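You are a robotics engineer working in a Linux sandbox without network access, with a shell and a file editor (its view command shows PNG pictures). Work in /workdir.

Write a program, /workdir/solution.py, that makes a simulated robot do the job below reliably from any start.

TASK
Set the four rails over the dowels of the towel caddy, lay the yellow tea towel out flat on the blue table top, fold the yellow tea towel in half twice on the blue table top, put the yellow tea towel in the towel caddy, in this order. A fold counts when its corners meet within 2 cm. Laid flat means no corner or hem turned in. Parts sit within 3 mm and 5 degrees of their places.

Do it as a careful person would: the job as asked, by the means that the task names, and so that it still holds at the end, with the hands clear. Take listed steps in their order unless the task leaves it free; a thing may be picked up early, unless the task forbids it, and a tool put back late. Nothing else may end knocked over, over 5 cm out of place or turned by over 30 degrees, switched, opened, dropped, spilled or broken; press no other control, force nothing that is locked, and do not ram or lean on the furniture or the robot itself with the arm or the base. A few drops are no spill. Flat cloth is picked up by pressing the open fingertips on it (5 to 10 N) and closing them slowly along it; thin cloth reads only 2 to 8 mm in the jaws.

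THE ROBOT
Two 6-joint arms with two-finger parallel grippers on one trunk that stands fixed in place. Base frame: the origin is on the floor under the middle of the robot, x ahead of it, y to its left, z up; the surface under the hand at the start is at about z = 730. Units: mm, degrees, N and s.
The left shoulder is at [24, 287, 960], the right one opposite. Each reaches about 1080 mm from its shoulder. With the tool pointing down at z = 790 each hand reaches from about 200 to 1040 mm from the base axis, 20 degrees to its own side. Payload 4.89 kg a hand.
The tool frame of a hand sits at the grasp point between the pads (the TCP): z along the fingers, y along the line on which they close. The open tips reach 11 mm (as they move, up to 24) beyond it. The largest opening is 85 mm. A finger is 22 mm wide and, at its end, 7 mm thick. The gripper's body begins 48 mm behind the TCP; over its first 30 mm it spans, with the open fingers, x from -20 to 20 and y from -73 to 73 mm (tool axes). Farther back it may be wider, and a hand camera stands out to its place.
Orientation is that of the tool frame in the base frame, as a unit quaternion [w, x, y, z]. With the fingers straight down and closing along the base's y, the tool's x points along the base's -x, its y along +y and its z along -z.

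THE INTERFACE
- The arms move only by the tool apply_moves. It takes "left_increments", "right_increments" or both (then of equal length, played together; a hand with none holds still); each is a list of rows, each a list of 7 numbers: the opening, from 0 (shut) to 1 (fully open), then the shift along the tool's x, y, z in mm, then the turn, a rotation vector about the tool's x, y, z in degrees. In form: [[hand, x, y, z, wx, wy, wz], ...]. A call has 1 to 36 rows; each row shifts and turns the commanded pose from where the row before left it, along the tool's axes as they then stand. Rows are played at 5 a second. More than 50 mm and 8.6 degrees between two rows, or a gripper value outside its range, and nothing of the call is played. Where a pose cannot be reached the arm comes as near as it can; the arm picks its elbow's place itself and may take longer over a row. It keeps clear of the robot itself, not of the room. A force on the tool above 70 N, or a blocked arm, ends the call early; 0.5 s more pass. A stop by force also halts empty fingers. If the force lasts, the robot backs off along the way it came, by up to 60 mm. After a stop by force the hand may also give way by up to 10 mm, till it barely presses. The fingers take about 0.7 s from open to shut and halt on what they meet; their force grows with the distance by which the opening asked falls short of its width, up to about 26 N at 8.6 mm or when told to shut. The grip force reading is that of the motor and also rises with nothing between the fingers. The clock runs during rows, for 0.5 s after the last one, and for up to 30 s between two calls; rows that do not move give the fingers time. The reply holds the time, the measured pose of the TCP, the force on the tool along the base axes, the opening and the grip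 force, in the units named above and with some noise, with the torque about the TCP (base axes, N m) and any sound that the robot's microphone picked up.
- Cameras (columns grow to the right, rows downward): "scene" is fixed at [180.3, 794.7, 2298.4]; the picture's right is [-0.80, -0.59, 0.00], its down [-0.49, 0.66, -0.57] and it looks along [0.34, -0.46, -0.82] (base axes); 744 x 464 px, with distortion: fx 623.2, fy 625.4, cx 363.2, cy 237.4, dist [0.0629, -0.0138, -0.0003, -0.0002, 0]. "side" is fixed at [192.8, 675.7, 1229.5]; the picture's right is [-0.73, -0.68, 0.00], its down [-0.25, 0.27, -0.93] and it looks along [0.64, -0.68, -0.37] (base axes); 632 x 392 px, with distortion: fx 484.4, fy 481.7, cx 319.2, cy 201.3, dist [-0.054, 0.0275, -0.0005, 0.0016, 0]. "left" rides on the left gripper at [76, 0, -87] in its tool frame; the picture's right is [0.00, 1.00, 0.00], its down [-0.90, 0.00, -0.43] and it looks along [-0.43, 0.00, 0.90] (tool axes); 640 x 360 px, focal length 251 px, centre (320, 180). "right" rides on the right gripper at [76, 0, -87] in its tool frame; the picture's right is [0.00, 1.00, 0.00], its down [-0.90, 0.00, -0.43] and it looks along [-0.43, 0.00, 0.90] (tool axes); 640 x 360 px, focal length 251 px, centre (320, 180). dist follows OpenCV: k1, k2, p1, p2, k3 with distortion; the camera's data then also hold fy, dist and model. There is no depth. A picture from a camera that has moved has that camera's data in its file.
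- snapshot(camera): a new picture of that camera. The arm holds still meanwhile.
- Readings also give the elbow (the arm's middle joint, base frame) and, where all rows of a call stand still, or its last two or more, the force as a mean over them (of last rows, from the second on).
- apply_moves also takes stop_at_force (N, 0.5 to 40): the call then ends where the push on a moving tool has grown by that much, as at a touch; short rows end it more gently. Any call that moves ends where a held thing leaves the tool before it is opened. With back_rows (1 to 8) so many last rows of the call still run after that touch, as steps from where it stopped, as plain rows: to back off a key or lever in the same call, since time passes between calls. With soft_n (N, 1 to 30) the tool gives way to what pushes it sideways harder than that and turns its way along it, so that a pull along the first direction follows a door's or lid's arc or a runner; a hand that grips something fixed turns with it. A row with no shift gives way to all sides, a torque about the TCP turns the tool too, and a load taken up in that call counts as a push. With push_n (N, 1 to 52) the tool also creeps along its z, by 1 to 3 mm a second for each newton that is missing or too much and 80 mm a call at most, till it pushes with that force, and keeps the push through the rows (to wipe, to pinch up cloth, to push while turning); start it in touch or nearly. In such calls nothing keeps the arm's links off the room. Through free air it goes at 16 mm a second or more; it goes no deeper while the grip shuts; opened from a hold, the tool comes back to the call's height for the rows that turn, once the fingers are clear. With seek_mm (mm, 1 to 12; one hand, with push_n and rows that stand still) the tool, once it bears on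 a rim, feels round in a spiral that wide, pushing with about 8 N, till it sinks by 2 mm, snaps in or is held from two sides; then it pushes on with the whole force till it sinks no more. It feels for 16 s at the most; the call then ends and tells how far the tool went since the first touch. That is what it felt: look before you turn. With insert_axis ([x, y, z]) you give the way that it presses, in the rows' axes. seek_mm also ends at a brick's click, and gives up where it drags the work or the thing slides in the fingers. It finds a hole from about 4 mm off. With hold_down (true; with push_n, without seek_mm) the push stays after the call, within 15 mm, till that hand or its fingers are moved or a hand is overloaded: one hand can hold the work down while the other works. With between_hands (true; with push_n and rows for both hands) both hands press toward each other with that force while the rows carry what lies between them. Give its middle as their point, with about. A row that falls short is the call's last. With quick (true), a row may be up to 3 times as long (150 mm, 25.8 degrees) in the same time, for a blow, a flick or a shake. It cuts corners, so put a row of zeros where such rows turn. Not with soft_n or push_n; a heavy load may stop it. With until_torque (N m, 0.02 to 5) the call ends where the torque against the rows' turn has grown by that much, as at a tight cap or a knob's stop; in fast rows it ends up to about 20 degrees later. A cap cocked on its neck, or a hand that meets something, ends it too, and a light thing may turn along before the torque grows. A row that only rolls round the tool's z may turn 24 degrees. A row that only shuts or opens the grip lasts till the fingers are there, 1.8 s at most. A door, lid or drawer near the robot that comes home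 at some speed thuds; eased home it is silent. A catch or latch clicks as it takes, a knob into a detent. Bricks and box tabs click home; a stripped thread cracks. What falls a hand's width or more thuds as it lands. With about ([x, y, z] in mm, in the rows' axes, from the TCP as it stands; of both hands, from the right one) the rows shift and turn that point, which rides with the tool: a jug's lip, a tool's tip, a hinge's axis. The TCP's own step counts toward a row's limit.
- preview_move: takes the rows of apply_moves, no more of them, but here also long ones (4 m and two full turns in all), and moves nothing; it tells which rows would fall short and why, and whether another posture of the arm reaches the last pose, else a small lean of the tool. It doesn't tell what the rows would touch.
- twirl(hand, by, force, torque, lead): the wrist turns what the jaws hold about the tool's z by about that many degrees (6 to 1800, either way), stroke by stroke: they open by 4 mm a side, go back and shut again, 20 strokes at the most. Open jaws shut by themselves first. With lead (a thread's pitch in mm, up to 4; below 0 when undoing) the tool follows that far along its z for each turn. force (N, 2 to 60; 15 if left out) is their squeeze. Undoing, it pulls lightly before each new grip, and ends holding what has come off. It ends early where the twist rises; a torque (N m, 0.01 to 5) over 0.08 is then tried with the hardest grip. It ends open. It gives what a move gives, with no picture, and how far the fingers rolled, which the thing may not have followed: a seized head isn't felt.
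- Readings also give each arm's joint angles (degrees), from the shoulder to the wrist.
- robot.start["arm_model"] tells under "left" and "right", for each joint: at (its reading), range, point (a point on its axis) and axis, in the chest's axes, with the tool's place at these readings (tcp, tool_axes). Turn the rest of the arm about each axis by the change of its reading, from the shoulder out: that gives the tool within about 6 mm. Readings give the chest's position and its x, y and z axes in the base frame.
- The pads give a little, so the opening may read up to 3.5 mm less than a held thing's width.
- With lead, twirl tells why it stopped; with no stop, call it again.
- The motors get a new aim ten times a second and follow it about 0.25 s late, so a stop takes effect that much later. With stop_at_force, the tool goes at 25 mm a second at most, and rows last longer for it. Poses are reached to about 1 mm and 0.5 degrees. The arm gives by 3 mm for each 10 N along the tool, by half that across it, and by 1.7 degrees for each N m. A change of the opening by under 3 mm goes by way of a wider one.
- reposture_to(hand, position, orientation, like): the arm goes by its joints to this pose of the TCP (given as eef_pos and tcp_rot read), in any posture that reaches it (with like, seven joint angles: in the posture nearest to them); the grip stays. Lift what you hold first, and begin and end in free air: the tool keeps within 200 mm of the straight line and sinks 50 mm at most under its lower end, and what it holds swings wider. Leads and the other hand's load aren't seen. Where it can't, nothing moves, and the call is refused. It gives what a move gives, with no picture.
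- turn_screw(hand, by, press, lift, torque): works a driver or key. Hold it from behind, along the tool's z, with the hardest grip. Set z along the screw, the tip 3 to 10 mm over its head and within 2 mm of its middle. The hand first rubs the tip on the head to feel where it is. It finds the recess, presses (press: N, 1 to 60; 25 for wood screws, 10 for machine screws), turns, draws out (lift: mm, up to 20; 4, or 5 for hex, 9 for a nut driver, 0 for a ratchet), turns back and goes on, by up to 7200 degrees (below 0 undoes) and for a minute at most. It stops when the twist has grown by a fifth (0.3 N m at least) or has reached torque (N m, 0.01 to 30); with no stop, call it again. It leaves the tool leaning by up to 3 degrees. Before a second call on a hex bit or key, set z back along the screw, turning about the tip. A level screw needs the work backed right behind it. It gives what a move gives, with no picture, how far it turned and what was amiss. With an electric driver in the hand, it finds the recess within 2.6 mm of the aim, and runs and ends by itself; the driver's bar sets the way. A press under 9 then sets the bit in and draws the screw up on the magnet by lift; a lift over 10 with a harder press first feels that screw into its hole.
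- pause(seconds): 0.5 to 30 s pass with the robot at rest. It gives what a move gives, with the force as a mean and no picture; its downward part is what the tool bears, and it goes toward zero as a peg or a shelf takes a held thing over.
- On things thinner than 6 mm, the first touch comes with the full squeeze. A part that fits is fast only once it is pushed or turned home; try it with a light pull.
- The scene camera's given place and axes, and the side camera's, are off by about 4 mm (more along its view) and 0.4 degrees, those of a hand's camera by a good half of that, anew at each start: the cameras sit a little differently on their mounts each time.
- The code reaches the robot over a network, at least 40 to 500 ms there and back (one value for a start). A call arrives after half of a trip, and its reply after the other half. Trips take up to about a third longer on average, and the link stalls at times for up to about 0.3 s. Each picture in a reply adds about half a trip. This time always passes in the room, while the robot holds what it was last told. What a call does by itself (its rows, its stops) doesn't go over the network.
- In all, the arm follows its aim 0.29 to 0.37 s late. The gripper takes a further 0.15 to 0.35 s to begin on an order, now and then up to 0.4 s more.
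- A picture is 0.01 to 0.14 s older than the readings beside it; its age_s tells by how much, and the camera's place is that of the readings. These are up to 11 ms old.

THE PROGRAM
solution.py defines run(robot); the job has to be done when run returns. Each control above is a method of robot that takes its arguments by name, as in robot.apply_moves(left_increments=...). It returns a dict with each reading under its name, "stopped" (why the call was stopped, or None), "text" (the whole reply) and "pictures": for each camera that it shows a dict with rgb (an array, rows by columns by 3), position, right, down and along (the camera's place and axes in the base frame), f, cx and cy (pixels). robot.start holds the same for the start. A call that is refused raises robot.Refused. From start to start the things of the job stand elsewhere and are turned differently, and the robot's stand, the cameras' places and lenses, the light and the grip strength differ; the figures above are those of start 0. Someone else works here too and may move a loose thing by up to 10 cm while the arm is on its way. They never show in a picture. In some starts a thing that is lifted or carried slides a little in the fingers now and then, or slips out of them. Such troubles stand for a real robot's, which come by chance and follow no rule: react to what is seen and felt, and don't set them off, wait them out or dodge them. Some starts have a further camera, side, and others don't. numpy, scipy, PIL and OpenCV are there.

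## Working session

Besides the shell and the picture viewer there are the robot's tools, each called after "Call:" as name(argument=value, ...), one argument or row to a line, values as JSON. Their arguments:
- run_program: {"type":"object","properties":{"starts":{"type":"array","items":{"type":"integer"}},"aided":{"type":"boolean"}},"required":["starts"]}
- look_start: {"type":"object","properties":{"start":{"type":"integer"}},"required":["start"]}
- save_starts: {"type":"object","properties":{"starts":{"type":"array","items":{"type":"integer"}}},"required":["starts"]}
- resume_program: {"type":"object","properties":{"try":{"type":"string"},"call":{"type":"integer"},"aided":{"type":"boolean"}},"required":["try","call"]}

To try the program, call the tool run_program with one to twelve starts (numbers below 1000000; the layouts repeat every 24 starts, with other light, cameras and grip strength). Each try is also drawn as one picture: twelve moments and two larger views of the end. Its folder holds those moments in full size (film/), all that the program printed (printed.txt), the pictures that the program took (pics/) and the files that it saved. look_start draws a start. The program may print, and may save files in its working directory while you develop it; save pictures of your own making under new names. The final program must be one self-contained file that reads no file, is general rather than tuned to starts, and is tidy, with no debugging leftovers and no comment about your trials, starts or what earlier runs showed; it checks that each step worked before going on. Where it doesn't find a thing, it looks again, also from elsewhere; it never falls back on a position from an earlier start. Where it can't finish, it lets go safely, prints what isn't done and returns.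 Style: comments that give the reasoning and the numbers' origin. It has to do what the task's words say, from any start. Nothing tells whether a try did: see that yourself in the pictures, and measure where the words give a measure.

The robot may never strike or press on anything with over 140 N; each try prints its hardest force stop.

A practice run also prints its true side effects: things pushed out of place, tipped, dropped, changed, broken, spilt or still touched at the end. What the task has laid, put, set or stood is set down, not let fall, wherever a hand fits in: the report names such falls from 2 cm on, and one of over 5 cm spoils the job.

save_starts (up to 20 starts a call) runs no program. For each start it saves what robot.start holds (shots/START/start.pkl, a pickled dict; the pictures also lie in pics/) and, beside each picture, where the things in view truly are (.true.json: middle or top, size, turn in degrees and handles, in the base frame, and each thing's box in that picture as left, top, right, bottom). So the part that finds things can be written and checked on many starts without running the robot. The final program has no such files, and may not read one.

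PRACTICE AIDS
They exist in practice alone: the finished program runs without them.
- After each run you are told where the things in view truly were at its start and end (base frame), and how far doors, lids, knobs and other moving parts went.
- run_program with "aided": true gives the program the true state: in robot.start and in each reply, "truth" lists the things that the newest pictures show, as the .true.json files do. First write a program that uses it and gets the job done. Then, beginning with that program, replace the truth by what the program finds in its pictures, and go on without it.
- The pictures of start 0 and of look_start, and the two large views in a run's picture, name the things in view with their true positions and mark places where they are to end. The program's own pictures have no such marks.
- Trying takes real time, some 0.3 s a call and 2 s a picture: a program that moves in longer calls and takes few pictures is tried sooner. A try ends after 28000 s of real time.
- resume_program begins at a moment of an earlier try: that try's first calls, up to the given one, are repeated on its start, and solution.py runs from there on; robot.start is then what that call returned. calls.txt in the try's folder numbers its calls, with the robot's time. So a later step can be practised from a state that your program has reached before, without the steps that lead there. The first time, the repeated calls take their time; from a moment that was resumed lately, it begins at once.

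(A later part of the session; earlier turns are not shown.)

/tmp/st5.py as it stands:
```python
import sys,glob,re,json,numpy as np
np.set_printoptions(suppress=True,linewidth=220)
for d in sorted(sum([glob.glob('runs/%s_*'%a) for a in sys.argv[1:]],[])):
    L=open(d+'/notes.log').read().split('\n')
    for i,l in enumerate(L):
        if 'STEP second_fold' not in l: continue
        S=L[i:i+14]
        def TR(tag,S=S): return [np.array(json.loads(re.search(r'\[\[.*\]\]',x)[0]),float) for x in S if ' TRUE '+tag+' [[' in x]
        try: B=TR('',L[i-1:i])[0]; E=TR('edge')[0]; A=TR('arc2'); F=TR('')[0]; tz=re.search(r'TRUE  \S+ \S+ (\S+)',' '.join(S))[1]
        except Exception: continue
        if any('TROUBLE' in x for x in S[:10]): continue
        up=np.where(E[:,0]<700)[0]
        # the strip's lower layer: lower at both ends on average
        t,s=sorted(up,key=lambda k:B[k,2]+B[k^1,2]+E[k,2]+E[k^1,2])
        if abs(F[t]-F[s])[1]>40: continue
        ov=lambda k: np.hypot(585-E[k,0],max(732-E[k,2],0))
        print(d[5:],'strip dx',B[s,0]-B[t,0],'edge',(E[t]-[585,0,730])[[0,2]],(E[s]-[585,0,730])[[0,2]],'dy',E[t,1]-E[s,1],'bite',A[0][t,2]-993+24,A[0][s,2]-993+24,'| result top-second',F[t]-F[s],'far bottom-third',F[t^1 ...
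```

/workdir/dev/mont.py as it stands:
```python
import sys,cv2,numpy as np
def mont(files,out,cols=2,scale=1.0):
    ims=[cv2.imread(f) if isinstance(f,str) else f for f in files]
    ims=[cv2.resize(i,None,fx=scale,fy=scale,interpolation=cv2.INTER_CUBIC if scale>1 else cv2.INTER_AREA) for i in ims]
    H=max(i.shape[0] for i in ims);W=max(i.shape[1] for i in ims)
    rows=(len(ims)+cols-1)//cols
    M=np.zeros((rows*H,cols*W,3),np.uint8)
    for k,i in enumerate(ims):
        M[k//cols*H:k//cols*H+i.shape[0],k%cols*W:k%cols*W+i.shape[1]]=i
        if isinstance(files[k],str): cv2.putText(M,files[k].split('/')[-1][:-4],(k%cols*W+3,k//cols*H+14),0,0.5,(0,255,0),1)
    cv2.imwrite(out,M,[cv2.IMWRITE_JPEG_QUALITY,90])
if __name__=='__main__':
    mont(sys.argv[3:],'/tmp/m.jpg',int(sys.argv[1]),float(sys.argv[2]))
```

```bash
cd /workdir; python3 /tmp/st5.py 055; python3 /tmp/st2.py 055; python3 /tmp/stage.py 055; for s in 66 79 61; do echo == $s; grep -n -A40 "STEP first_fold" runs/055_start$s/notes.log | cut -c1-200; done
```

```text
055_start61 strip dx -4.0 edge [-19.  -9.] [-23.  -6.] dy -8.0 bite 15.0 21.0 | result top-second [-4. -4.  5.] far bottom-third 8.0 topz 758.0
055_start65 strip dx 5.0 edge [-25. -14.] [-24.  -3.] dy -2.0 bite 22.0 20.0 | result top-second [ 0. -1.  2.] far bottom-third 1.0 topz 747.0
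055_start66 strip dx 10.0 edge [-20. -10.] [-14.   1.] dy -2.0 bite 12.0 8.0 | result top-second [-25.   6.   0.] far bottom-third -4.0 topz 755.0
055_start67 strip dx -1.0 edge [-13. -16.] [-22.  -4.] dy -5.0 bite 19.0 25.0 | result top-second [-4. -2.  6.] far bottom-third 1.0 topz 747.0
055_start69 strip dx 2.0 edge [-24. -22.] [-23. -19.] dy -4.0 bite 27.0 27.0 | result top-second [-2. -3.  2.] far bottom-third -2.0 topz 746.0
055_start71 strip dx 10.0 edge [-20. -13.] [-17.   1.] dy -1.0 bite 21.0 15.0 | result top-second [0. 0. 8.] far bottom-third -4.0 topz 746.0
055_start72 strip dx 1.0 edge [-15. -21.] [-25. -13.] dy 0.0 bite 6.0 23.0 | result top-second [-6. -2. 10.] far bottom-third 5.0 topz 747.0
055_start73 strip dx 11.0 edge [-26. -10.] [-17.  -3.] dy 1.0 bite 24.0 16.0 | result top-second [ 4. -3.  2.] far bottom-third -6.0 topz 746.0
055_start76 strip dx 11.0 edge [-23. -11.] [-15.  -1.] dy 0.0 bite 24.0 17.0 | result top-second [2. 2. 3.] far bottom-third -4.0 topz 745.0
055_start78 strip dx 4.0 edge [-16. -22.] [-15. -16.] dy -1.0 bite 20.0 19.0 | result top-second [ 3. -1.  1.] far bottom-third 3.0 topz 750.0
055_start79 strip dx -4.0 edge [-18.  -9.] [-24.  -6.] dy -1.0 bite 14.0 18.0 | result top-second [ 7. -1.  3.] far bottom-third 12.0 topz 753.0
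055_start61 over [24. 22.] tip-low [4.5 2.5] rim-up 4.0 res [7. 0.] lowmoved [2.5 7.5] up-tip [5. 5.] far 1052.0
055_start65 over [30. 25.] tip-low [-0.5  1. ] rim-up 4.0 res [-2.5 -0.5] lowmoved [1. 0.] up-tip [-1.  -1.5] far 1051.5
055_start66 over [23. 14.] tip-low [ 4.5 -3.5] rim-up 2.0 res [-13.5   4. ] lowmoved [19.5 -6.5] up-tip [1.5 1. ] far 1059.0
055_start67 over [23. 22.] tip-low [ 0.5 -1.5] rim-up 4.5 res [-1.5 -1.5] lowmoved [0. 4.] up-tip [-2.  4.] far 1051.5
055_start69 over [34. 31.] tip-low [ 2.  -2.5] rim-up 4.0 res [-2.  1.] lowmoved [ 1. -1.] up-tip [-3.   2.5] far 1045.0
055_start71 over [25. 17.] tip-low [ 4.5 -2. ] rim-up 3.5 res [-4.  -0.5] lowmoved [ 1.5 -0.5] up-tip [-7.  1.] far 1055.0
055_start72 over [29. 27.] tip-low [ 2. -1.] rim-up 3.0 res [-6.5  0. ] lowmoved [ 9.5 -2. ] up-tip [ 1. -1.] far 1049.0
055_start73 over [29. 18.] tip-low [ 6.5 -3.5] rim-up 2.5 res [-3.  0.] lowmoved [ 3.5 -2. ] up-tip [-6.   1.5] far 1052.0
055_start76 over [26. 15.] tip-low [ 2.  -0.5] rim-up 3.0 res [-5.   3.5] lowmoved [ 1. -1.] up-tip [-6.  3.] far 1055.0
055_start78 over [29. 23.] tip-low [ 0.5 -2. ] rim-up 2.5 res [ 1.  -4.5] lowmoved [12.  7.] up-tip [12.5  4.5] far 1047.5
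055_start79 over [25. 21.] tip-low [ 4.5 -5. ] rim-up 2.5 res [ 16.5 -13.5] lowmoved [2.5 9. ] up-tip [14.5  0.5] far 1053.5
[  24.2    2.8   -1.6    3.2   -1.2   -1.1    4.9    1.3    0.9    1.9 1051.9]
[3.8 2.1 2.  0.8 7.3 4.5 5.9 4.6 6.9 2.  3.7]
[ 0.12  0.12 -0.06  0.12  1.   -0.86 -0.45  0.9   0.65  0.21 -0.23]
055_start61
    seen [-8 -4] [  0 -13] | seen [-4  8] [-13  -2] | edge [-4  8] [-12  -1] | 
     seen  mx 13  [9 2 3] [ 5 -2  8] [ 4  1 -1] [-4 -1  1] | 
     seen  mx 13  [-8 -1  3] [-4  2  8] [-4  0 -1] [4 0 1] | 
     edge  mx 13  [-9 -2  5] [-5  2  9] [-4  0 -3] [4 0 3] | 
     down  mx 16  [ 1  0 13] [ 2  4 11] [0 0 3] [ 0  0 -3] | 
     seen  mx 17  [15  0 -4] [15  0 -6] [2 0 2] [-2  0 -2]
055_start65
    seen [ 2 -4] [0 1] | seen [-5 -3] [ 1 -1] | edge [-1 -2] [1 0] | 
     seen  mx  6  [-2 -1  4] [-2  0  2] [0 0 1] [ 0  0 -1] | 
     seen  mx  6  [2 1 4] [ 2 -1  2] [0 0 1] [ 0  0 -1] | 
     edge  mx 11  [2 1 8] [ 2 -1  6] [0 0 3] [ 0  0 -3] | 
     down  mx  3  [2 0 0] [ 2 -1 -1] [0 0 0] [0 0 0] | 
     seen  mx 13  [ 2  1 -8] [ 0 -1 -7] [ 0  0 -5] [0 0 5]
055_start66
    seen [ 3 -9] [ 2 -4] | seen [-10  -2] [-5 -2] | edge [-6 -2] [-4 -2] | 
     seen  mx 29  [-26   7   6] [-1  1  6] [2 0 2] [-2  0 -2] | 
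     seen  mx 28  [25 -6  7] [ 1 -1  6] [-2  0  2] [ 2  0 -2] | 
     edge  mx 19  [12 -4 14] [ 0 -2 11] [-2  0  2] [ 2  0 -2] | 
     down  mx 104  [-28  92 -30] [ 2 -2  2] [0 0 2] [ 0  0 -2] | 
     seen  mx 113  [-58  93  -8] [ 4 -2 -8] [ 2  0 -6] [-2  0  6]
055_start67
    seen [-5 -2] [ 1 -1] | seen [-1  5] [-1 -1] | edge [-9  5] [-1 -1] | 
     seen  mx 10  [0 0 2] [-4 -2  8] [ 0  0 -1] [0 0 1] | 
     seen  mx 10  [0 0 2] [4 2 7] [ 0  0 -1] [0 0 1] | 
     edge  mx 12  [0 0 3] [ 4  2 10] [ 0  0 -1] [0 0 1] | 
     down  mx  4  [2 0 1] [ 2  2 -2] [0 0 0] [0 0 0] | 
     seen  mx  5  [ 0 -2 -2] [-2  0 -4] [0 0 1] [ 0  0 -1]
055_start69
    seen [ 5 -2] [ 2 -3] | seen [-2 -4] [-3 -2] | edge [-1 -4] [-2 -2] | 
     seen  mx  6  [-3  0  5] [-1  2  3] [1 0 1] [-1  0 -1] | 
     seen  mx  7  [ 4 -1  5] [ 1 -3  3] [-1  0  1] [ 1  0 -1] | 
     edge  mx 12  [ 1 -2 12] [-2 -4  8] [-1  0  0] [1 0 0] | 
     down  mx 10  [ 2 -5 -6] [ 2 -2  2] [0 0 0] [0 0 0] | 
     seen  mx 12  [-2 -4 -8] [ 1 -3 -7] [-1  0 -3] [1 0 3]
055_start71
    seen [ 1 -9] [ 4 -5] | seen [-10  -2] [-4 -3] | edge [-3 -1] [-4 -3] | 
     seen  mx 13  [-4  0 12] [-4  0  4] [2 2 1] [-2 -2 -1] | 
     seen  mx 15  [ 6  0 13] [4 0 4] [-2 -2  1] [ 2  2 -1] | 
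     edge  mx 19  [ 3  0 18] [2 0 9] [-2 -2  0] [2 2 0] | 
     down  mx  6  [2 0 2] [1 0 0] [ 0 -2  2] [ 0  2 -2] | 
     seen  mx 10  [ 1 -2 -6] [ 0  0 -4] [ 2 -2 -2] [-2  2  2]
055_start72
    seen [0 0] [-3 -5] | seen [1 0] [-6  2] | edge [-10   0] [-6  2] | 
     seen  mx 18  [-4  1  3] [-10  -1  13] [ 2 -1 -1] [-2  1  1] | 
     seen  mx 19  [ 4 -1  3] [10  2 13] [-3  1 -1] [ 3 -1  1] | 
     edge  mx 24  [ 3 -1  6] [ 7  3 19] [-2  1 -3] [ 2 -1  3] | 
     down  mx  7  [ 2 -2 -2] [ 2  1 -4] [0 1 2] [ 0 -1 -2] | 
     seen  mx  6  [-2  0 -3] [ 0  0 -4] [2 0 1] [-2  0 -1]
055_start73
    seen [ -1 -10] [ 3 -7] | seen [-11   1] [-6 -3] | edge [-9  1] [-6 -3] | 
     seen  mx 12  [-1 -2 10] [-5  2  8] [3 0 2] [-3  0 -2] | 
     seen  mx 11  [ 2  0 10] [ 5 -2  8] [-3  0  2] [ 3  0 -2] | 
     edge  mx 14  [ 0 -2 13] [ 4 -2 12] [-4  0  0] [4 0 0] | 
     down  mx  8  [ 2 -2  1] [ 2 -4 -4] [0 0 3] [ 0  0 -3] | 
     seen  mx 11  [ 2 -2 -7] [-2 -4 -5] [ 2 -2 -3] [-2  2  3]
055_start76
    seen [  1 -11] [ 3 -5] | seen [-11  -1] [-4 -3] | edge [-8  0] [-4 -2] | 
     seen  mx 11  [-4  4  8] [-6  2  5] [2 2 1] [-2 -2 -1] | 
     seen  mx 12  [ 4 -5  9] [ 6 -3  5] [-2 -1  1] [ 2  1 -1] | 
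     edge  mx 13  [ 3 -6 11] [ 5 -2  7] [-2 -2  0] [2 2 0] | 
     down  mx  7  [ 2 -5  0] [ 1 -3 -3] [ 0 -1  2] [ 0  1 -2] | 
     seen  mx 11  [ 1 -6 -6] [-1 -4 -3] [ 1 -2 -2] [-1  2  2]
055_start78
    seen [ 2 -5] [2 3] | seen [-4 -2] [ 2 -2] | edge [-1 -1] [ 3 -2] | 
     seen  mx  9  [ 2 -5  7] [ 0 -4  6] [-2  1  1] [ 2 -1 -1] | 
     seen  mx  9  [0 6 6] [2 4 6] [ 2 -2  0] [-2  2  0] | 
     edge  mx 14  [-4  5  9] [-2  4  9] [ 0 -1  4] [ 0  1 -4] | 
     down  mx  9  [2 6 5] [0 4 3] [0 0 1] [ 0  0 -1] | 
     seen  mx  8  [ 6  4 -3] [ 2  4 -1] [ 0  0 -1] [0 0 1]
055_start79
    seen [-1 -5] [ -9 -12] | seen [-4  1] [-13   8] | edge [-6  1] [-13   8] | 
     seen  mx 32  [ 13 -13  -2] [ 20 -14   1] [ 6 -4 -2] [-6  4  2] | 
     seen  mx 31  [-13  14  -2] [-18  16   2] [-6  4 -2] [ 6 -4  2] | 
     edge  mx 31  [-14  14  -4] [-18  14   1] [-6  4 -3] [ 6 -4  3] | 
     down  mx 33  [-2 15 18] [ 0 16 22] [0 5 4] [ 0 -5 -4] | 
     seen  mx 34  [22 14 -2] [28 14 -4] [2 4 4] [-2 -4 -4]
== 66
109:[460] STEP first_fold
110-[465] pinch left [787. 622.] -91 2.9
111-[470] pinch right [778. 160.] -91 2.7
112-[477] SEEN box [698. 392.] 90.0 [506. 190.] area 0.5 slack 15.3 bl 6.4 xmin 603 hem [483, 498, 177, 177] 14
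113-[477] TRUE  [[617,141,731],[621,638,731],[619,642,738],[614,150,733]] 0.5 741.0 [10, 497, 8, 492]
114-[486] SEEN box [848. 283.] 0.5 [501. 181.] area 0.5 slack 15.1 bl 10.9 xmin 597 hem [164, 176, 495, 491] 3
115-[486] TRUE  [[598,367,731],[1087,371,731],[1092,373,737],[608,369,733]] 0.52 743.0 [10, 489, 8, 484]
116-[486] STEP second_fold
117-[492] ends {'left': 372, 'right': 193}
118-[492] TRUE edge [[565,369,720],[1057,358,731],[1061,360,737],[571,371,731]] 0.52 741.0 [13, 492, 7, 490]
119-[496] overhang 2 6 [2.8, 2.5] [array([0.7, 0. , 4.5]), array([ 0. ,  1.1, -0.7])]
120-[498] far [[879.0, 367.0], [876.0, 193.0]]
121-[498] TRUE arc2 [[615,368,981],[871,367,731],[874,368,737],[616,368,977]] 0.29 985.0 [4, 358, 7, 352]
122-[500] far [877. 364.]
123-[500] TRUE arc2 [[793,370,826],[871,367,731],[874,368,737],[793,370,822]] 0.26 837.0 [4, 123, 7, 117]
124-[506] SEEN box [765. 281.] 176.3 [254. 186.] area 0.26 slack 7.9 bl 5.1 xmin 636 hem [171, 177, 251, 248] 2
125-[506] TRUE  [[866,368,740],[890,361,731],[894,361,736],[891,362,740]] 0.26 755.0 [26, 27, 6, 5]
126-[514] byrails [784.60853565 -25.74989053  -0.15883313]
127-[518] top 585 99 749
128-[522] SEEN box [732. 240.] 179.1 [251. 191.] area 0.26 slack 8.0 bl 7.4 xmin 606 hem [182, 176, 243, 251] 2
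129-[522] TRUE  [[633,152,740],[610,158,731],[606,158,735],[609,157,739]] 0.27 755.0 [25, 25, 6, 5]
130-[522] STEP stow
131-[528] ends {'left': 335, 'right': 153}
132-[528] TRUE edge [[577,156,738],[567,160,722],[562,159,726],[564,157,735]] 0.25 752.0 [13, 19, 6, 9]
133-[532] overhang 4 6 [4.1, 3.1] [array([ 0.5, -0.4,  4. ]), array([ 1.3, -0.2,  4.7])]
134-[536] TRUE down [[838,-15,743],[866,-108,771],[867,-107,776],[868,-109,775]] 0.23 779.0 [104, 101, 5, 2]
135-[542] SEEN box [778. -25.] 179.6 [225. 181.] area 0.22 slack 9.4 bl 7.5 xmin 666 hem [167, 174, 216, 220] 3
136-[542] TRUE  [[840,-15,743],[896,-108,756],[901,-108,745],[902,-110,743]] 0.26 761.0 [113, 109, 12, 3]
137-[542] STOWED -16.9
138-[544] byrails [784.54105732 -25.724603    -0.06924206]
139-[546]   seat [-1.3 -0.4] -0.5
140-[548]   seat [-0.2 -0.6] 0.3
141-[550]   seat [-0.1  0.4] 0.3
142-[552]   seat [0.2 0.9] 0.1
143-[552] DONE 1207.8
== 79
62:[234] STEP first_fold
63-[239] pinch left [787. 513.] -91 2.7
64-[244] pinch right [778.  56.] -91 2.1
65-[251] SEEN box [702. 296.] 91.0 [503. 187.] area 0.5 slack 23.6 bl 12.5 xmin 609 hem [482, 488, 165, 176] 14
66-[251] TRUE  [[622,48,733],[624,537,734],[633,549,731],[623,53,731]] 0.5 749.0 [5, 489, 15, 496]
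67-[260] SEEN box [853. 178.] 0.4 [509. 186.] area 0.51 slack 18.8 bl 7.8 xmin 599 hem [158, 174, 494, 504] 3
68-[260] TRUE  [[601,264,733],[1082,271,734],[1095,263,731],[605,263,731]] 0.51 747.0 [5, 481, 16, 490]
69-[260] STEP second_fold
70-[266] ends {'left': 269, 'right': 90}
71-[266] TRUE edge [[561,267,724],[1047,259,734],[1060,251,731],[567,266,721]] 0.5 747.0 [7, 486, 16, 493]
72-[270] overhang 2 6 [2.3, 2.2] [array([ 0.7, -0.9,  4.3]), array([-0.2, -0.2,  1.5])]
73-[272] far [[869.0, 258.0], [878.0, 93.0]]
74-[272] TRUE arc2 [[613,262,987],[856,270,734],[869,262,731],[612,261,983]] 0.28 987.0 [4, 351, 16, 360]
75-[274] far [867. 261.]
76-[274] TRUE arc2 [[784,255,833],[856,270,734],[869,262,731],[783,254,829]] 0.26 835.0 [4, 123, 16, 131]
77-[280] SEEN box [761. 180.] 179.6 [254. 196.] area 0.27 slack 18.1 bl 15.0 xmin 633 hem [174, 178, 249, 249] 3
78-[280] TRUE  [[878,262,731],[859,279,735],[871,271,731],[885,261,734]] 0.26 753.0 [8, 26, 15, 17]
79-[288] byrails [ 786.95597252 -129.54581746   -0.04411515]
80-[292] top 585 -6 646
81-[296] SEEN box [743. 135.] 178.0 [256. 196.] area 0.27 slack 16.6 bl 14.6 xmin 612 hem [177, 170, 251, 253] 2
82-[296] TRUE  [[619,61,731],[638,42,735],[626,51,731],[614,62,735]] 0.27 753.0 [6, 27, 16, 17]
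83-[296] STEP stow
84-[302] ends {'left': 237, 'right': 43}
85-[302] TRUE edge [[565,63,729],[585,45,736],[572,54,730],[560,63,734]] 0.27 753.0 [7, 28, 17, 16]
86-[306] overhang 4 6 [3.6, 3.9] [array([ 0. , -1.4,  1.9]), array([2.7, 0. , 3.2])]
87-[310] TRUE down [[867,-207,781],[869,-227,760],[868,-217,767],[869,-206,786]] 0.24 786.0 [5, 29, 12, 22]
88-[316] SEEN box [ 785. -134.] 2.8 [250. 189.] area 0.25 slack 16.0 bl 13.3 xmin 660 hem [165, 179, 243, 245] 4
89-[316] TRUE  [[910,-207,745],[886,-225,743],[891,-218,750],[916,-208,743]] 0.27 766.0 [6, 30, 11, 28]
90-[316] STOWED -8.6
91-[318] byrails [ 786.5995293  -129.95831844    0.03315724]
92-[320]   seat [ 0.1 -0. ] -0.4
93-[322]   seat [ 0.7 -1.1] -0.1
94-[324]   seat [1.3 0.1] 0.5
95-[326]   seat [ 0.8 -0.8] -0.2
96-[326] DONE 689.3
== 61
62:[228] STEP first_fold
63-[233] pinch left [787. 520.] -91 2.3
64-[238] pinch right [780.  59.] -91 2.4
65-[245] SEEN box [701. 292.] 89.6 [504. 191.] area 0.5 slack 20.4 bl 12.7 xmin 606 hem [483, 500, 158, 179] 16
66-[245] TRUE  [[618,43,732],[629,532,736],[629,545,731],[626,47,731]] 0.51 749.0 [9, 489, 14, 498]
67-[254] SEEN box [850. 184.] 1.6 [505. 186.] area 0.5 slack 16.1 bl 11.4 xmin 597 hem [154, 175, 492, 493] 5
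68-[254] TRUE  [[599,265,732],[1080,273,736],[1093,275,731],[603,257,731]] 0.5 750.0 [9, 481, 14, 490]
69-[254] STEP second_fold
70-[260] ends {'left': 264, 'right': 87}
71-[260] TRUE edge [[562,264,724],[1046,259,736],[1058,260,731],[566,256,721]] 0.5 749.0 [9, 484, 13, 492]
72-[264] overhang 2 6 [2.8, 3.2] [array([ 0.8, -0.1,  5.6]), array([-0.1, -0.4,  1.1])]
73-[266] far [[866.0, 264.0], [875.0, 103.0]]
74-[266] TRUE arc2 [[618,257,990],[855,263,736],[868,265,731],[617,251,984]] 0.27 990.0 [9, 347, 14, 357]
75-[268] far [866. 267.]
76-[268] TRUE arc2 [[781,257,833],[855,264,736],[868,265,731],[780,251,828]] 0.25 836.0 [8, 122, 14, 132]
77-[274] SEEN box [763. 170.] 7.4 [256. 188.] area 0.26 slack 9.4 bl 7.1 xmin 632 hem [178, 175, 243, 254] 2
78-[274] TRUE  [[873,274,735],[860,271,733],[868,273,731],[869,270,740]] 0.26 758.0 [8, 13, 8, 10]
79-[282] byrails [ 784.46080009 -123.8559868    -0.09277874]
80-[286] top 585 0 650
81-[290] SEEN box [730. 145.] 177.0 [256. 190.] area 0.26 slack 8.0 bl 6.6 xmin 603 hem [180, 176, 251, 248] 3
82-[290] TRUE  [[607,61,735],[620,62,733],[611,62,731],[611,64,740]] 0.26 758.0 [7, 13, 9, 9]
83-[290] STEP stow
84-[296] ends {'left': 244, 'right': 66}
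85-[296] TRUE edge [[562,64,734],[575,66,732],[567,65,726],[566,68,738]] 0.27 758.0 [7, 13, 10, 12]
86-[300] overhang 4 6 [4.1, 4.7] [array([0.8, 0.7, 2.1]), array([ 1.2, -0.6,  4. ])]
87-[304] TRUE down [[867,-209,779],[866,-209,763],[866,-210,769],[868,-206,777]] 0.23 779.0 [4, 16, 6, 9]
88-[310] SEEN box [ 785. -125.] 178.6 [247. 184.] area 0.23 slack 28.0 bl 21.9 xmin 660 hem [148, 183, 216, 241] 5
89-[310] TRUE  [[904,-216,745],[887,-215,747],[891,-216,752],[904,-215,743]] 0.27 766.0 [2, 17, 6, 16]
90-[310] STOWED -13.9
91-[312] byrails [ 784.27704926 -123.9306121     0.00820974]
92-[314]   seat [-0.9  0.2] -0.6
93-[316]   seat [ 1.  -0.6] 0.4
94-[318]   seat [-0.6  1.1] 0.3
95-[320]   seat [-0.6  0.9] 0.1
96-[320] DONE 667.2
```

```bash
cd /workdir; ls runs/055_start79/ | tr '\n' ' '; ls runs/055_start66/ | tr '\n' ' '; cat dev/off.py; cat runs/055_start63/notes.log | cut -c1-220 | sed -n '25,400p'
```

```text
calls.txt film film.png h0150.png h0153.png h0155.png h0164.png h0167.png h0169.png moves.log notes.log o0142.png o0181.png o0197.png o0206.png o0213.png o0225.png o0234.png o0251.png o0260.png o0266.png o0272.png o0274.png o0280.png o0296.png o0302.png o0316.png pics printed.txt solution.py calls.txt film film.png h0214.png h0217.png h0219.png h0228.png h0231.png h0234.png h0236.png h0370.png h0373.png h0375.png h0384.png h0387.png h0389.png moves.log notes.log o0206.png o0248.png o0264.png o0273.png o0280.png o0299.png o0308.png o0315.png o0327.png o0336.png o0343.png o0362.png o0401.png o0423.png o0432.png o0439.png o0451.png o0460.png o0477.png o0486.png o0492.png o0498.png o0500.png o0506.png o0522.png o0528.png o0542.png pics printed.txt solution.py import glob,re,json,sys
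exec(open('/workdir/dev/p1_motion.py').read()); exec(open('/workdir/dev/p2_vision.py').read()); exec(open('/workdir/dev/p3_rails.py').read()); exec(open('/workdir/dev/p4_outline.py').read())
sys.path.insert(0,'/workdir/dev')
from mont import mont
np.set_printoptions(suppress=True,linewidth=200)
def NOTE(*a): pass
def load(p):
    j=json.load(open(p[:-4]+'.json')); j['rgb']=cv2.imread(p)[...,::-1]; return j
class Run:
    def __init__(s,d):
        s.d=d; s.notes=open(d+'/notes.log').read().split('\n')
        s.calls=[int(l.split()[0]) for l in open(d+'/calls.txt') if 'snapshot' in l and l[0].isdigit()]
        s.ps=[p for p in sorted(glob.glob(d+'/pics/*.png'),key=lambda p:int(p.split('/')[-1].split('_')[0])) if not p.split('/')[-1].startswith('000')]
        s.mount={h:np.zeros(6) for h in HANDS}; s.col={}
        for l in s.notes:
            if ' CAL ' in l: s.mount[l.split()[2]]=np.array(re.findall(r'\[([^\]]*)\]',l)[2].split(),float)
        for h in HANDS:
            p=next((p for p in s.ps if p.endswith(h+'.png')),None)
            if p: s.col[h]=View(load(p)).table_colour
    def path(s,call): return s.ps[s.calls.index(call)]
    def view(s,call,opening=85):
        p=s.path(call); h=p.split('_')[-1][:-4]
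        return View(load(p),s.mount[h],s.col[h],opening)
def tcp(v):
    j=v.picture; r,d,a=(np.array(j[k]) for k in ('right','down','along'))
    z=-0.43*d+0.9*a; x=-0.9*d-0.43*a; R=np.array([unit(x),r,unit(z)]).T
    return np.array(j['position'])-R@CAMERA,R
[98] byrails [ 784.92183124 -226.39140234   -0.28894992]
[98] fit [ 784.9 -226.4   -0.3] [ 784.92 -227.07   -0.28] [  0  28   0 132] 1.0
[98] standing 1 views 1
[107] slide -0.5
[113] side 3 tilt 0 off [-0.6  0. ] contact [0.6 0.1 0.1]
[118]   seat [-0.4  0.5] -0.2
[118] RAILS 224.3
[120] byrails [ 784.44168543 -226.92227455   -0.242533  ]
[124] top 594 -102 548
[126] SEEN box [817. 123.] 90.0 [231. 216.] area 0.22 slack 45.6 bl 40.3 xmin 709 hem [162, 145, 200, 163] 15
[126] TRUE  [[893,180,731],[889,58,733],[843,79,790],[816,227,731]] 0.21 804.0 [90, 122, 76, 162]
[131] pinch left [739. 111.] -80 2.4
[139] tip [737.  86. 798.] miss 3.9 length 369
[143] took right 1.5
[153] tip [811.  66. 808.] miss 1.6 length 434
[156] took left 1.5
[166] tip [709.  30. 835.] miss 1.5 length 487
[170] took right 1.6
[173] stretch 600 554.0 [-1.  -1.6  0.1] [-0.5  2.3  0.8] [1.5, 1.6]
[174] TRUE diagonal [[766,-129,1073],[756,235,846],[789,439,1067],[760,78,903]] 0.13 1129.0 [268, 429, 303, 398]
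[179] flap slant 0.96 right [700. 103.] 440 9
[179] TRUE flaps [[885,-86,787],[637,284,731],[902,497,731],[700,105,731]] 0.57 828.0 [272, 449, 340, 441]
[184] pinch left [902. 460.] -90 2.9
[190] pinch right [732. 108.] -81 3.0
[193] stretch 500 423.0 [-0.1 -1.1  0.3] [ 0.5  1.7 -0.3] [2.9, 3.0]
[194] TRUE hem [[753,-66,842],[765,411,862],[792,433,1150],[770,-20,1136]] 0.11 1172.0 [298, 478, 290, 454]
[209] SEEN box [759. 167.] 92.1 [499. 360.] area 0.95 slack 27.0 bl 18.2 xmin 582 hem [473, 495, 332, 345] 17
[209] TRUE  [[589,-85,731],[592,411,731],[928,418,745],[934,-52,739]] 0.96 757.0 [347, 496, 336, 470]
[218] SEEN box [794. 179.] 88.8 [501. 360.] area 0.96 slack 30.7 bl 17.1 xmin 612 hem [464, 491, 345, 350] 9
[218] TRUE  [[614,-65,731],[632,429,731],[979,422,740],[958,-40,737]] 0.94 749.0 [345, 494, 347, 462]
[225] ends {'left': 433, 'right': -64}
[225] TRUE edge [[574,-58,731],[576,434,731],[927,443,735],[920,-34,738]] 0.99 741.0 [347, 492, 351, 477]
[233] overhang 1 14 [1.7, 1.8] [array([-0.5, -0.1,  2.2]), array([0.3, 0.7, 2.9])]
[235] TRUE hung [[568,-53,1103],[562,432,1106],[554,445,750],[575,-34,756]] 0.12 1106.0 [348, 485, 356, 479]
[243] SEEN box [732. 191.] 89.8 [499. 316.] area 0.86 slack 26.3 bl 16.1 xmin 574 hem [485, 458, 305, 302] 9
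[243] TRUE  [[887,-56,731],[887,436,731],[583,442,678],[582,-38,687]] 0.87 736.0 [309, 492, 309, 480]
[252] SEEN box [786. 184.] 90.2 [502. 361.] area 1.0 slack 21.7 bl 12.8 xmin 606 hem [492, 474, 354, 351] 6
[252] TRUE  [[966,-62,731],[963,432,731],[608,435,731],[617,-48,731]] 0.99 739.0 [349, 494, 355, 483]
[259] ends {'left': 429, 'right': -67}
[259] TRUE edge [[931,-67,731],[931,428,731],[575,432,731],[582,-51,731]] 0.98 739.0 [349, 495, 356, 483]
[267] overhang 1 14 [1.3, 0.1] [array([ 0.8, -1. ,  1.8]), array([ 0.6,  0.1, -0.2])]
[268] TROUBLE left hand out of reach, approached as far as the arm can: row 2 (row 2: the arm would meet the robot's body; s
[287] SEEN box [753. 181.] 90.0 [500. 363.] area 0.99 slack 31.5 bl 19.1 xmin 571 hem [488, 472, 353, 335] 18
[287] TRUE  [[931,-67,731],[930,429,731],[575,430,731],[582,-51,731]] 0.99 739.0 [349, 496, 355, 481]
[296] SEEN box [791. 189.] 89.8 [500. 363.] area 1.0 slack 18.2 bl 12.8 xmin 610 hem [485, 483, 354, 351] 8
[296] TRUE  [[970,-59,731],[970,432,731],[615,439,732],[621,-47,731]] 1.0 739.0 [349, 491, 355, 486]
[303] ends {'left': 424, 'right': -73}
[303] TRUE edge [[928,-70,731],[927,425,731],[572,428,731],[578,-56,731]] 1.0 739.0 [350, 495, 355, 484]
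[311] overhang 1 14 [1.4, 0.0] [array([0.4, 0.1, 1.5]), array([ 0.8,  0.8, -0.3])]
[317] TROUBLE the fingers did not get all of the near side
[326] SEEN box [767. 181.] 90.0 [510. 338.] area 0.94 slack 29.0 bl 14.8 xmin 598 hem [494, 482, 326, 324] 10
[326] TRUE  [[932,-71,731],[932,425,731],[603,437,731],[608,-46,731]] 0.93 749.0 [325, 496, 329, 483]
[331] pinch left [634. 408.] 31 1.0
[332] TROUBLE the towel is not in the fingers
[344] SEEN box [774.  94.] 15.2 [195. 175.] area 0.14 slack 52.1 bl 39.5 xmin 672 hem [125, 108, 175, 144] 6
[344] TRUE  [[750,51,731],[752,97,759],[721,50,746],[833,140,731]] 0.14 818.0 [122, 54, 58, 144]
[349] pinch left [720.  43.] -41 1.3
[357] tip [730.  39. 838.] miss 1.6 length 588
[360] took right 2.0
[370] tip [694. 124. 845.] miss 2.4 length 465
[373] took left 1.6
[376] stretch 600 540.0 [ 0.2 -2.9 -0.5] [0.3 2.1 0.2] [1.6, 2.0]
[377] TRUE diagonal [[744,-138,1074],[749,227,872],[759,429,1073],[759,54,919]] 0.13 1138.0 [247, 417, 285, 405]
[382] flap slant 0.77 right [714.  76.] 443 10
[382] TRUE flaps [[873,-103,804],[663,264,732],[880,476,746],[713,77,731]] 0.45 838.0 [252, 429, 304, 433]
[387] pinch left [883. 448.] -90 3.2
[393] pinch right [745.  82.] -80 2.6
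[396] stretch 500 428.0 [-0.2 -1.8  0. ] [-0.1  1.5  0.2] [3.2, 2.6]
[397] TRUE hem [[760,-59,844],[754,399,878],[773,429,1156],[769,-23,1137]] 0.1 1180.0 [295, 459, 280, 452]
[404] SEEN box [760. 180.] 85.7 [502. 311.] area 0.75 slack 104.8 bl 46.8 xmin 595 hem [481, 350, 323, 296] 16
[404] TRUE  [[592,-58,731],[738,348,731],[903,419,731],[856,-46,732]] 0.75 760.0 [264, 431, 180, 467]
[413] SEEN box [809. 181.] 90.8 [511. 306.] area 0.76 slack 97.1 bl 39.3 xmin 657 hem [479, 418, 264, 292] 36
[413] TRUE  [[674,-76,731],[755,348,731],[927,434,731],[923,-29,732]] 0.75 755.0 [253, 432, 192, 463]
[418] pinch left [922. 385.] -26 3.2
[426] tip [816.  49. 782.] miss 4.9 length 478
[430] took right 1.4
[440] tip [791.  26. 798.] miss 5.0 length 524
[444] took left 2.1
[447] stretch 600 569.0 [ 0.7 -2.5 -0.5] [-0.7  2.4 -0.2] [2.1, 1.4]
[448] TRUE diagonal [[791,-138,1084],[742,296,945],[762,444,1063],[766,137,946]] 0.18 1133.0 [309, 458, 190, 329]
[453] flap slant 0.98 right [748. 130.] 392 28
[453] TRUE flaps [[897,-86,780],[744,343,731],[874,488,733],[730,174,731]] 0.4 795.0 [313, 458, 195, 345]
[458] pinch left [904. 462.] -90 3.8
[464] pinch right [777. 145.] -62 2.1
[467] stretch 500 429.0 [ 0.1 -1.8 -1.1] [1.  0.5 0.3] [3.8, 2.1]
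[468] TRUE hem [[772,-54,868],[737,410,953],[769,433,1147],[757,12,1135]] 0.14 1177.0 [275, 473, 198, 421]
[475] SEEN box [775. 175.] 92.3 [491. 336.] area 0.78 slack 69.1 bl 36.5 xmin 610 hem [417, 484, 264, 308] 29
[475] TRUE  [[622,-73,731],[669,417,731],[913,427,731],[890,26,738]] 0.78 767.0 [286, 492, 244, 402]
[482] ends {'left': 424, 'right': -64}
[482] TRUE edge [[574,-56,733],[571,426,725],[921,420,744],[847,30,735]] 0.88 756.0 [286, 482, 351, 397]
[490] overhang 1 14 [1.4, 1.7] [array([-0.9,  0.4,  0.1]), array([0.7, 0. , 2.5])]
[492] TRUE hung [[564,-58,1105],[565,425,1112],[600,428,758],[570,-32,760]] 0.13 1112.0 [346, 483, 356, 461]
[500] SEEN box [731. 190.] 89.8 [497. 315.] area 0.85 slack 26.1 bl 18.1 xmin 574 hem [489, 473, 314, 290] 18
[500] TRUE  [[885,-54,734],[888,435,736],[587,440,680],[586,-38,686]] 0.87 736.0 [303, 489, 306, 478]
[509] SEEN box [789. 190.] 90.0 [496. 363.] area 0.99 slack 19.1 bl 13.8 xmin 607 hem [483, 477, 354, 348] 10
[509] TRUE  [[966,-55,731],[969,429,735],[614,438,731],[619,-44,731]] 0.98 743.0 [347, 484, 355, 482]
[516] ends {'left': 424, 'right': -68}
[516] TRUE edge [[926,-69,731],[931,424,736],[576,427,731],[578,-50,729]] 0.99 740.0 [349, 493, 355, 477]
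[524] overhang 1 14 [1.6, 0.0] [array([ 1.2, -0.1,  3.8]), array([0. , 0.3, 0. ])]
[525] TROUBLE left hand out of reach, approached as far as the arm can: row 2 (row 2: the arm would meet the robot's body; s
[543] SEEN box [752. 178.] 89.6 [498. 362.] area 0.98 slack 32.2 bl 21.2 xmin 571 hem [486, 473, 354, 330] 20
[543] TRUE  [[926,-69,731],[931,424,736],[576,429,732],[580,-52,731]] 0.99 740.0 [346, 493, 355, 481]
[552] SEEN box [788. 187.] 89.8 [498. 363.] area 0.99 slack 21.2 bl 13.9 xmin 607 hem [482, 483, 357, 345] 12
[552] TRUE  [[967,-57,731],[967,429,736],[612,436,732],[624,-50,731]] 0.98 742.0 [343, 486, 355, 486]
[552] FLAT 1173.1
[552] STEP first_fold
[557] pinch left [792. 416.] -89 2.2
[562] pinch right [796. -39.] -89 2.6
[569] SEEN box [703. 186.] 89.5 [514. 200.] area 0.52 slack 28.6 bl 25.6 xmin 603 hem [489, 480, 173, 193] 15
[569] TRUE  [[648,-68,731],[631,428,731],[629,444,732],[610,-42,731]] 0.53 750.0 [46, 496, 16, 486]
[569] TROUBLE the towel's corners do not meet
[577] byrails [ 784.29572455 -226.91661127   -0.20667203]
[581] top 590 -102 548
[583] SEEN box [702. 186.] 89.5 [514. 200.] area 0.52 slack 29.3 bl 26.7 xmin 602 hem [491, 480, 174, 192] 15
[583] TRUE  [[648,-68,731],[631,428,731],[629,444,732],[610,-42,731]] 0.53 750.0 [46, 496, 16, 486]
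[588] pinch left [773. -33.] 18 6.3
[599] tip [725.  36. 837.] miss 1.1 length 474
[603] took right 1.9
[613] tip [710. 106. 826.] miss 1.8 length 410
[616] took left 2.4
[629] tip [738. 148. 820.] miss 0.2 length 473
[633] took right 0.0
[644] tip [773. 155. 787.] miss 1.6 length 488
[648] took right 0.4
[656] tip [656.  90. 858.] miss 0.6 length 430
[659] took right 1.4
[669] tip [752.  53. 813.] miss 1.1 length 507
[672] took left 1.6
[675] stretch 600 559.0 [ 0.4 -1.9 -0.6] [-0.7  3.5  0.2] [2.1, 1.5]
[676] TRUE diagonal [[748,440,1071],[750,77,862],[741,-133,1078],[726,277,944]] 0.14 1139.0 [208, 419, 301, 432]
[681] flap slant -0.79 left [740. 322.] 425 -21
[681] TRUE flaps [[899,480,731],[649,103,738],[874,-95,804],[737,320,741]] 0.52 829.0 [228, 452, 307, 442]
[686] pinch left [770. 311.] -111 2.3
[689] stretch 500 442.0 [-1.3 -1.4 -0.6] [ 0.4  1.6 -0.2] [2.3, 1.3]
[690] TRUE hem [[752,448,848],[804,-35,857],[758,-52,1177],[765,400,1136]] 0.1 1192.0 [292, 486, 324, 454]
[697] SEEN box [753. 206.] 91.5 [514. 341.] area 0.87 slack 32.3 bl 5.4 xmin 582 hem [492, 498, 300, 336] 12
[697] TRUE  [[591,457,731],[590,-38,737],[919,-37,763],[849,415,736]] 0.88 767.0 [261, 495, 330, 458]
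[706] SEEN box [802. 191.] 88.6 [504. 353.] area 0.88 slack 43.9 bl 8.8 xmin 624 hem [488, 492, 305, 347] 6
[706] TRUE  [[640,445,731],[626,-52,737],[961,-55,761],[897,395,736]] 0.88 766.0 [262, 497, 336, 455]
[713] ends {'left': 436, 'right': -66}
[713] TRUE edge [[577,436,729],[572,-59,735],[860,-61,744],[836,396,735]] 0.89 747.0 [262, 495, 288, 458]
[714] END
```

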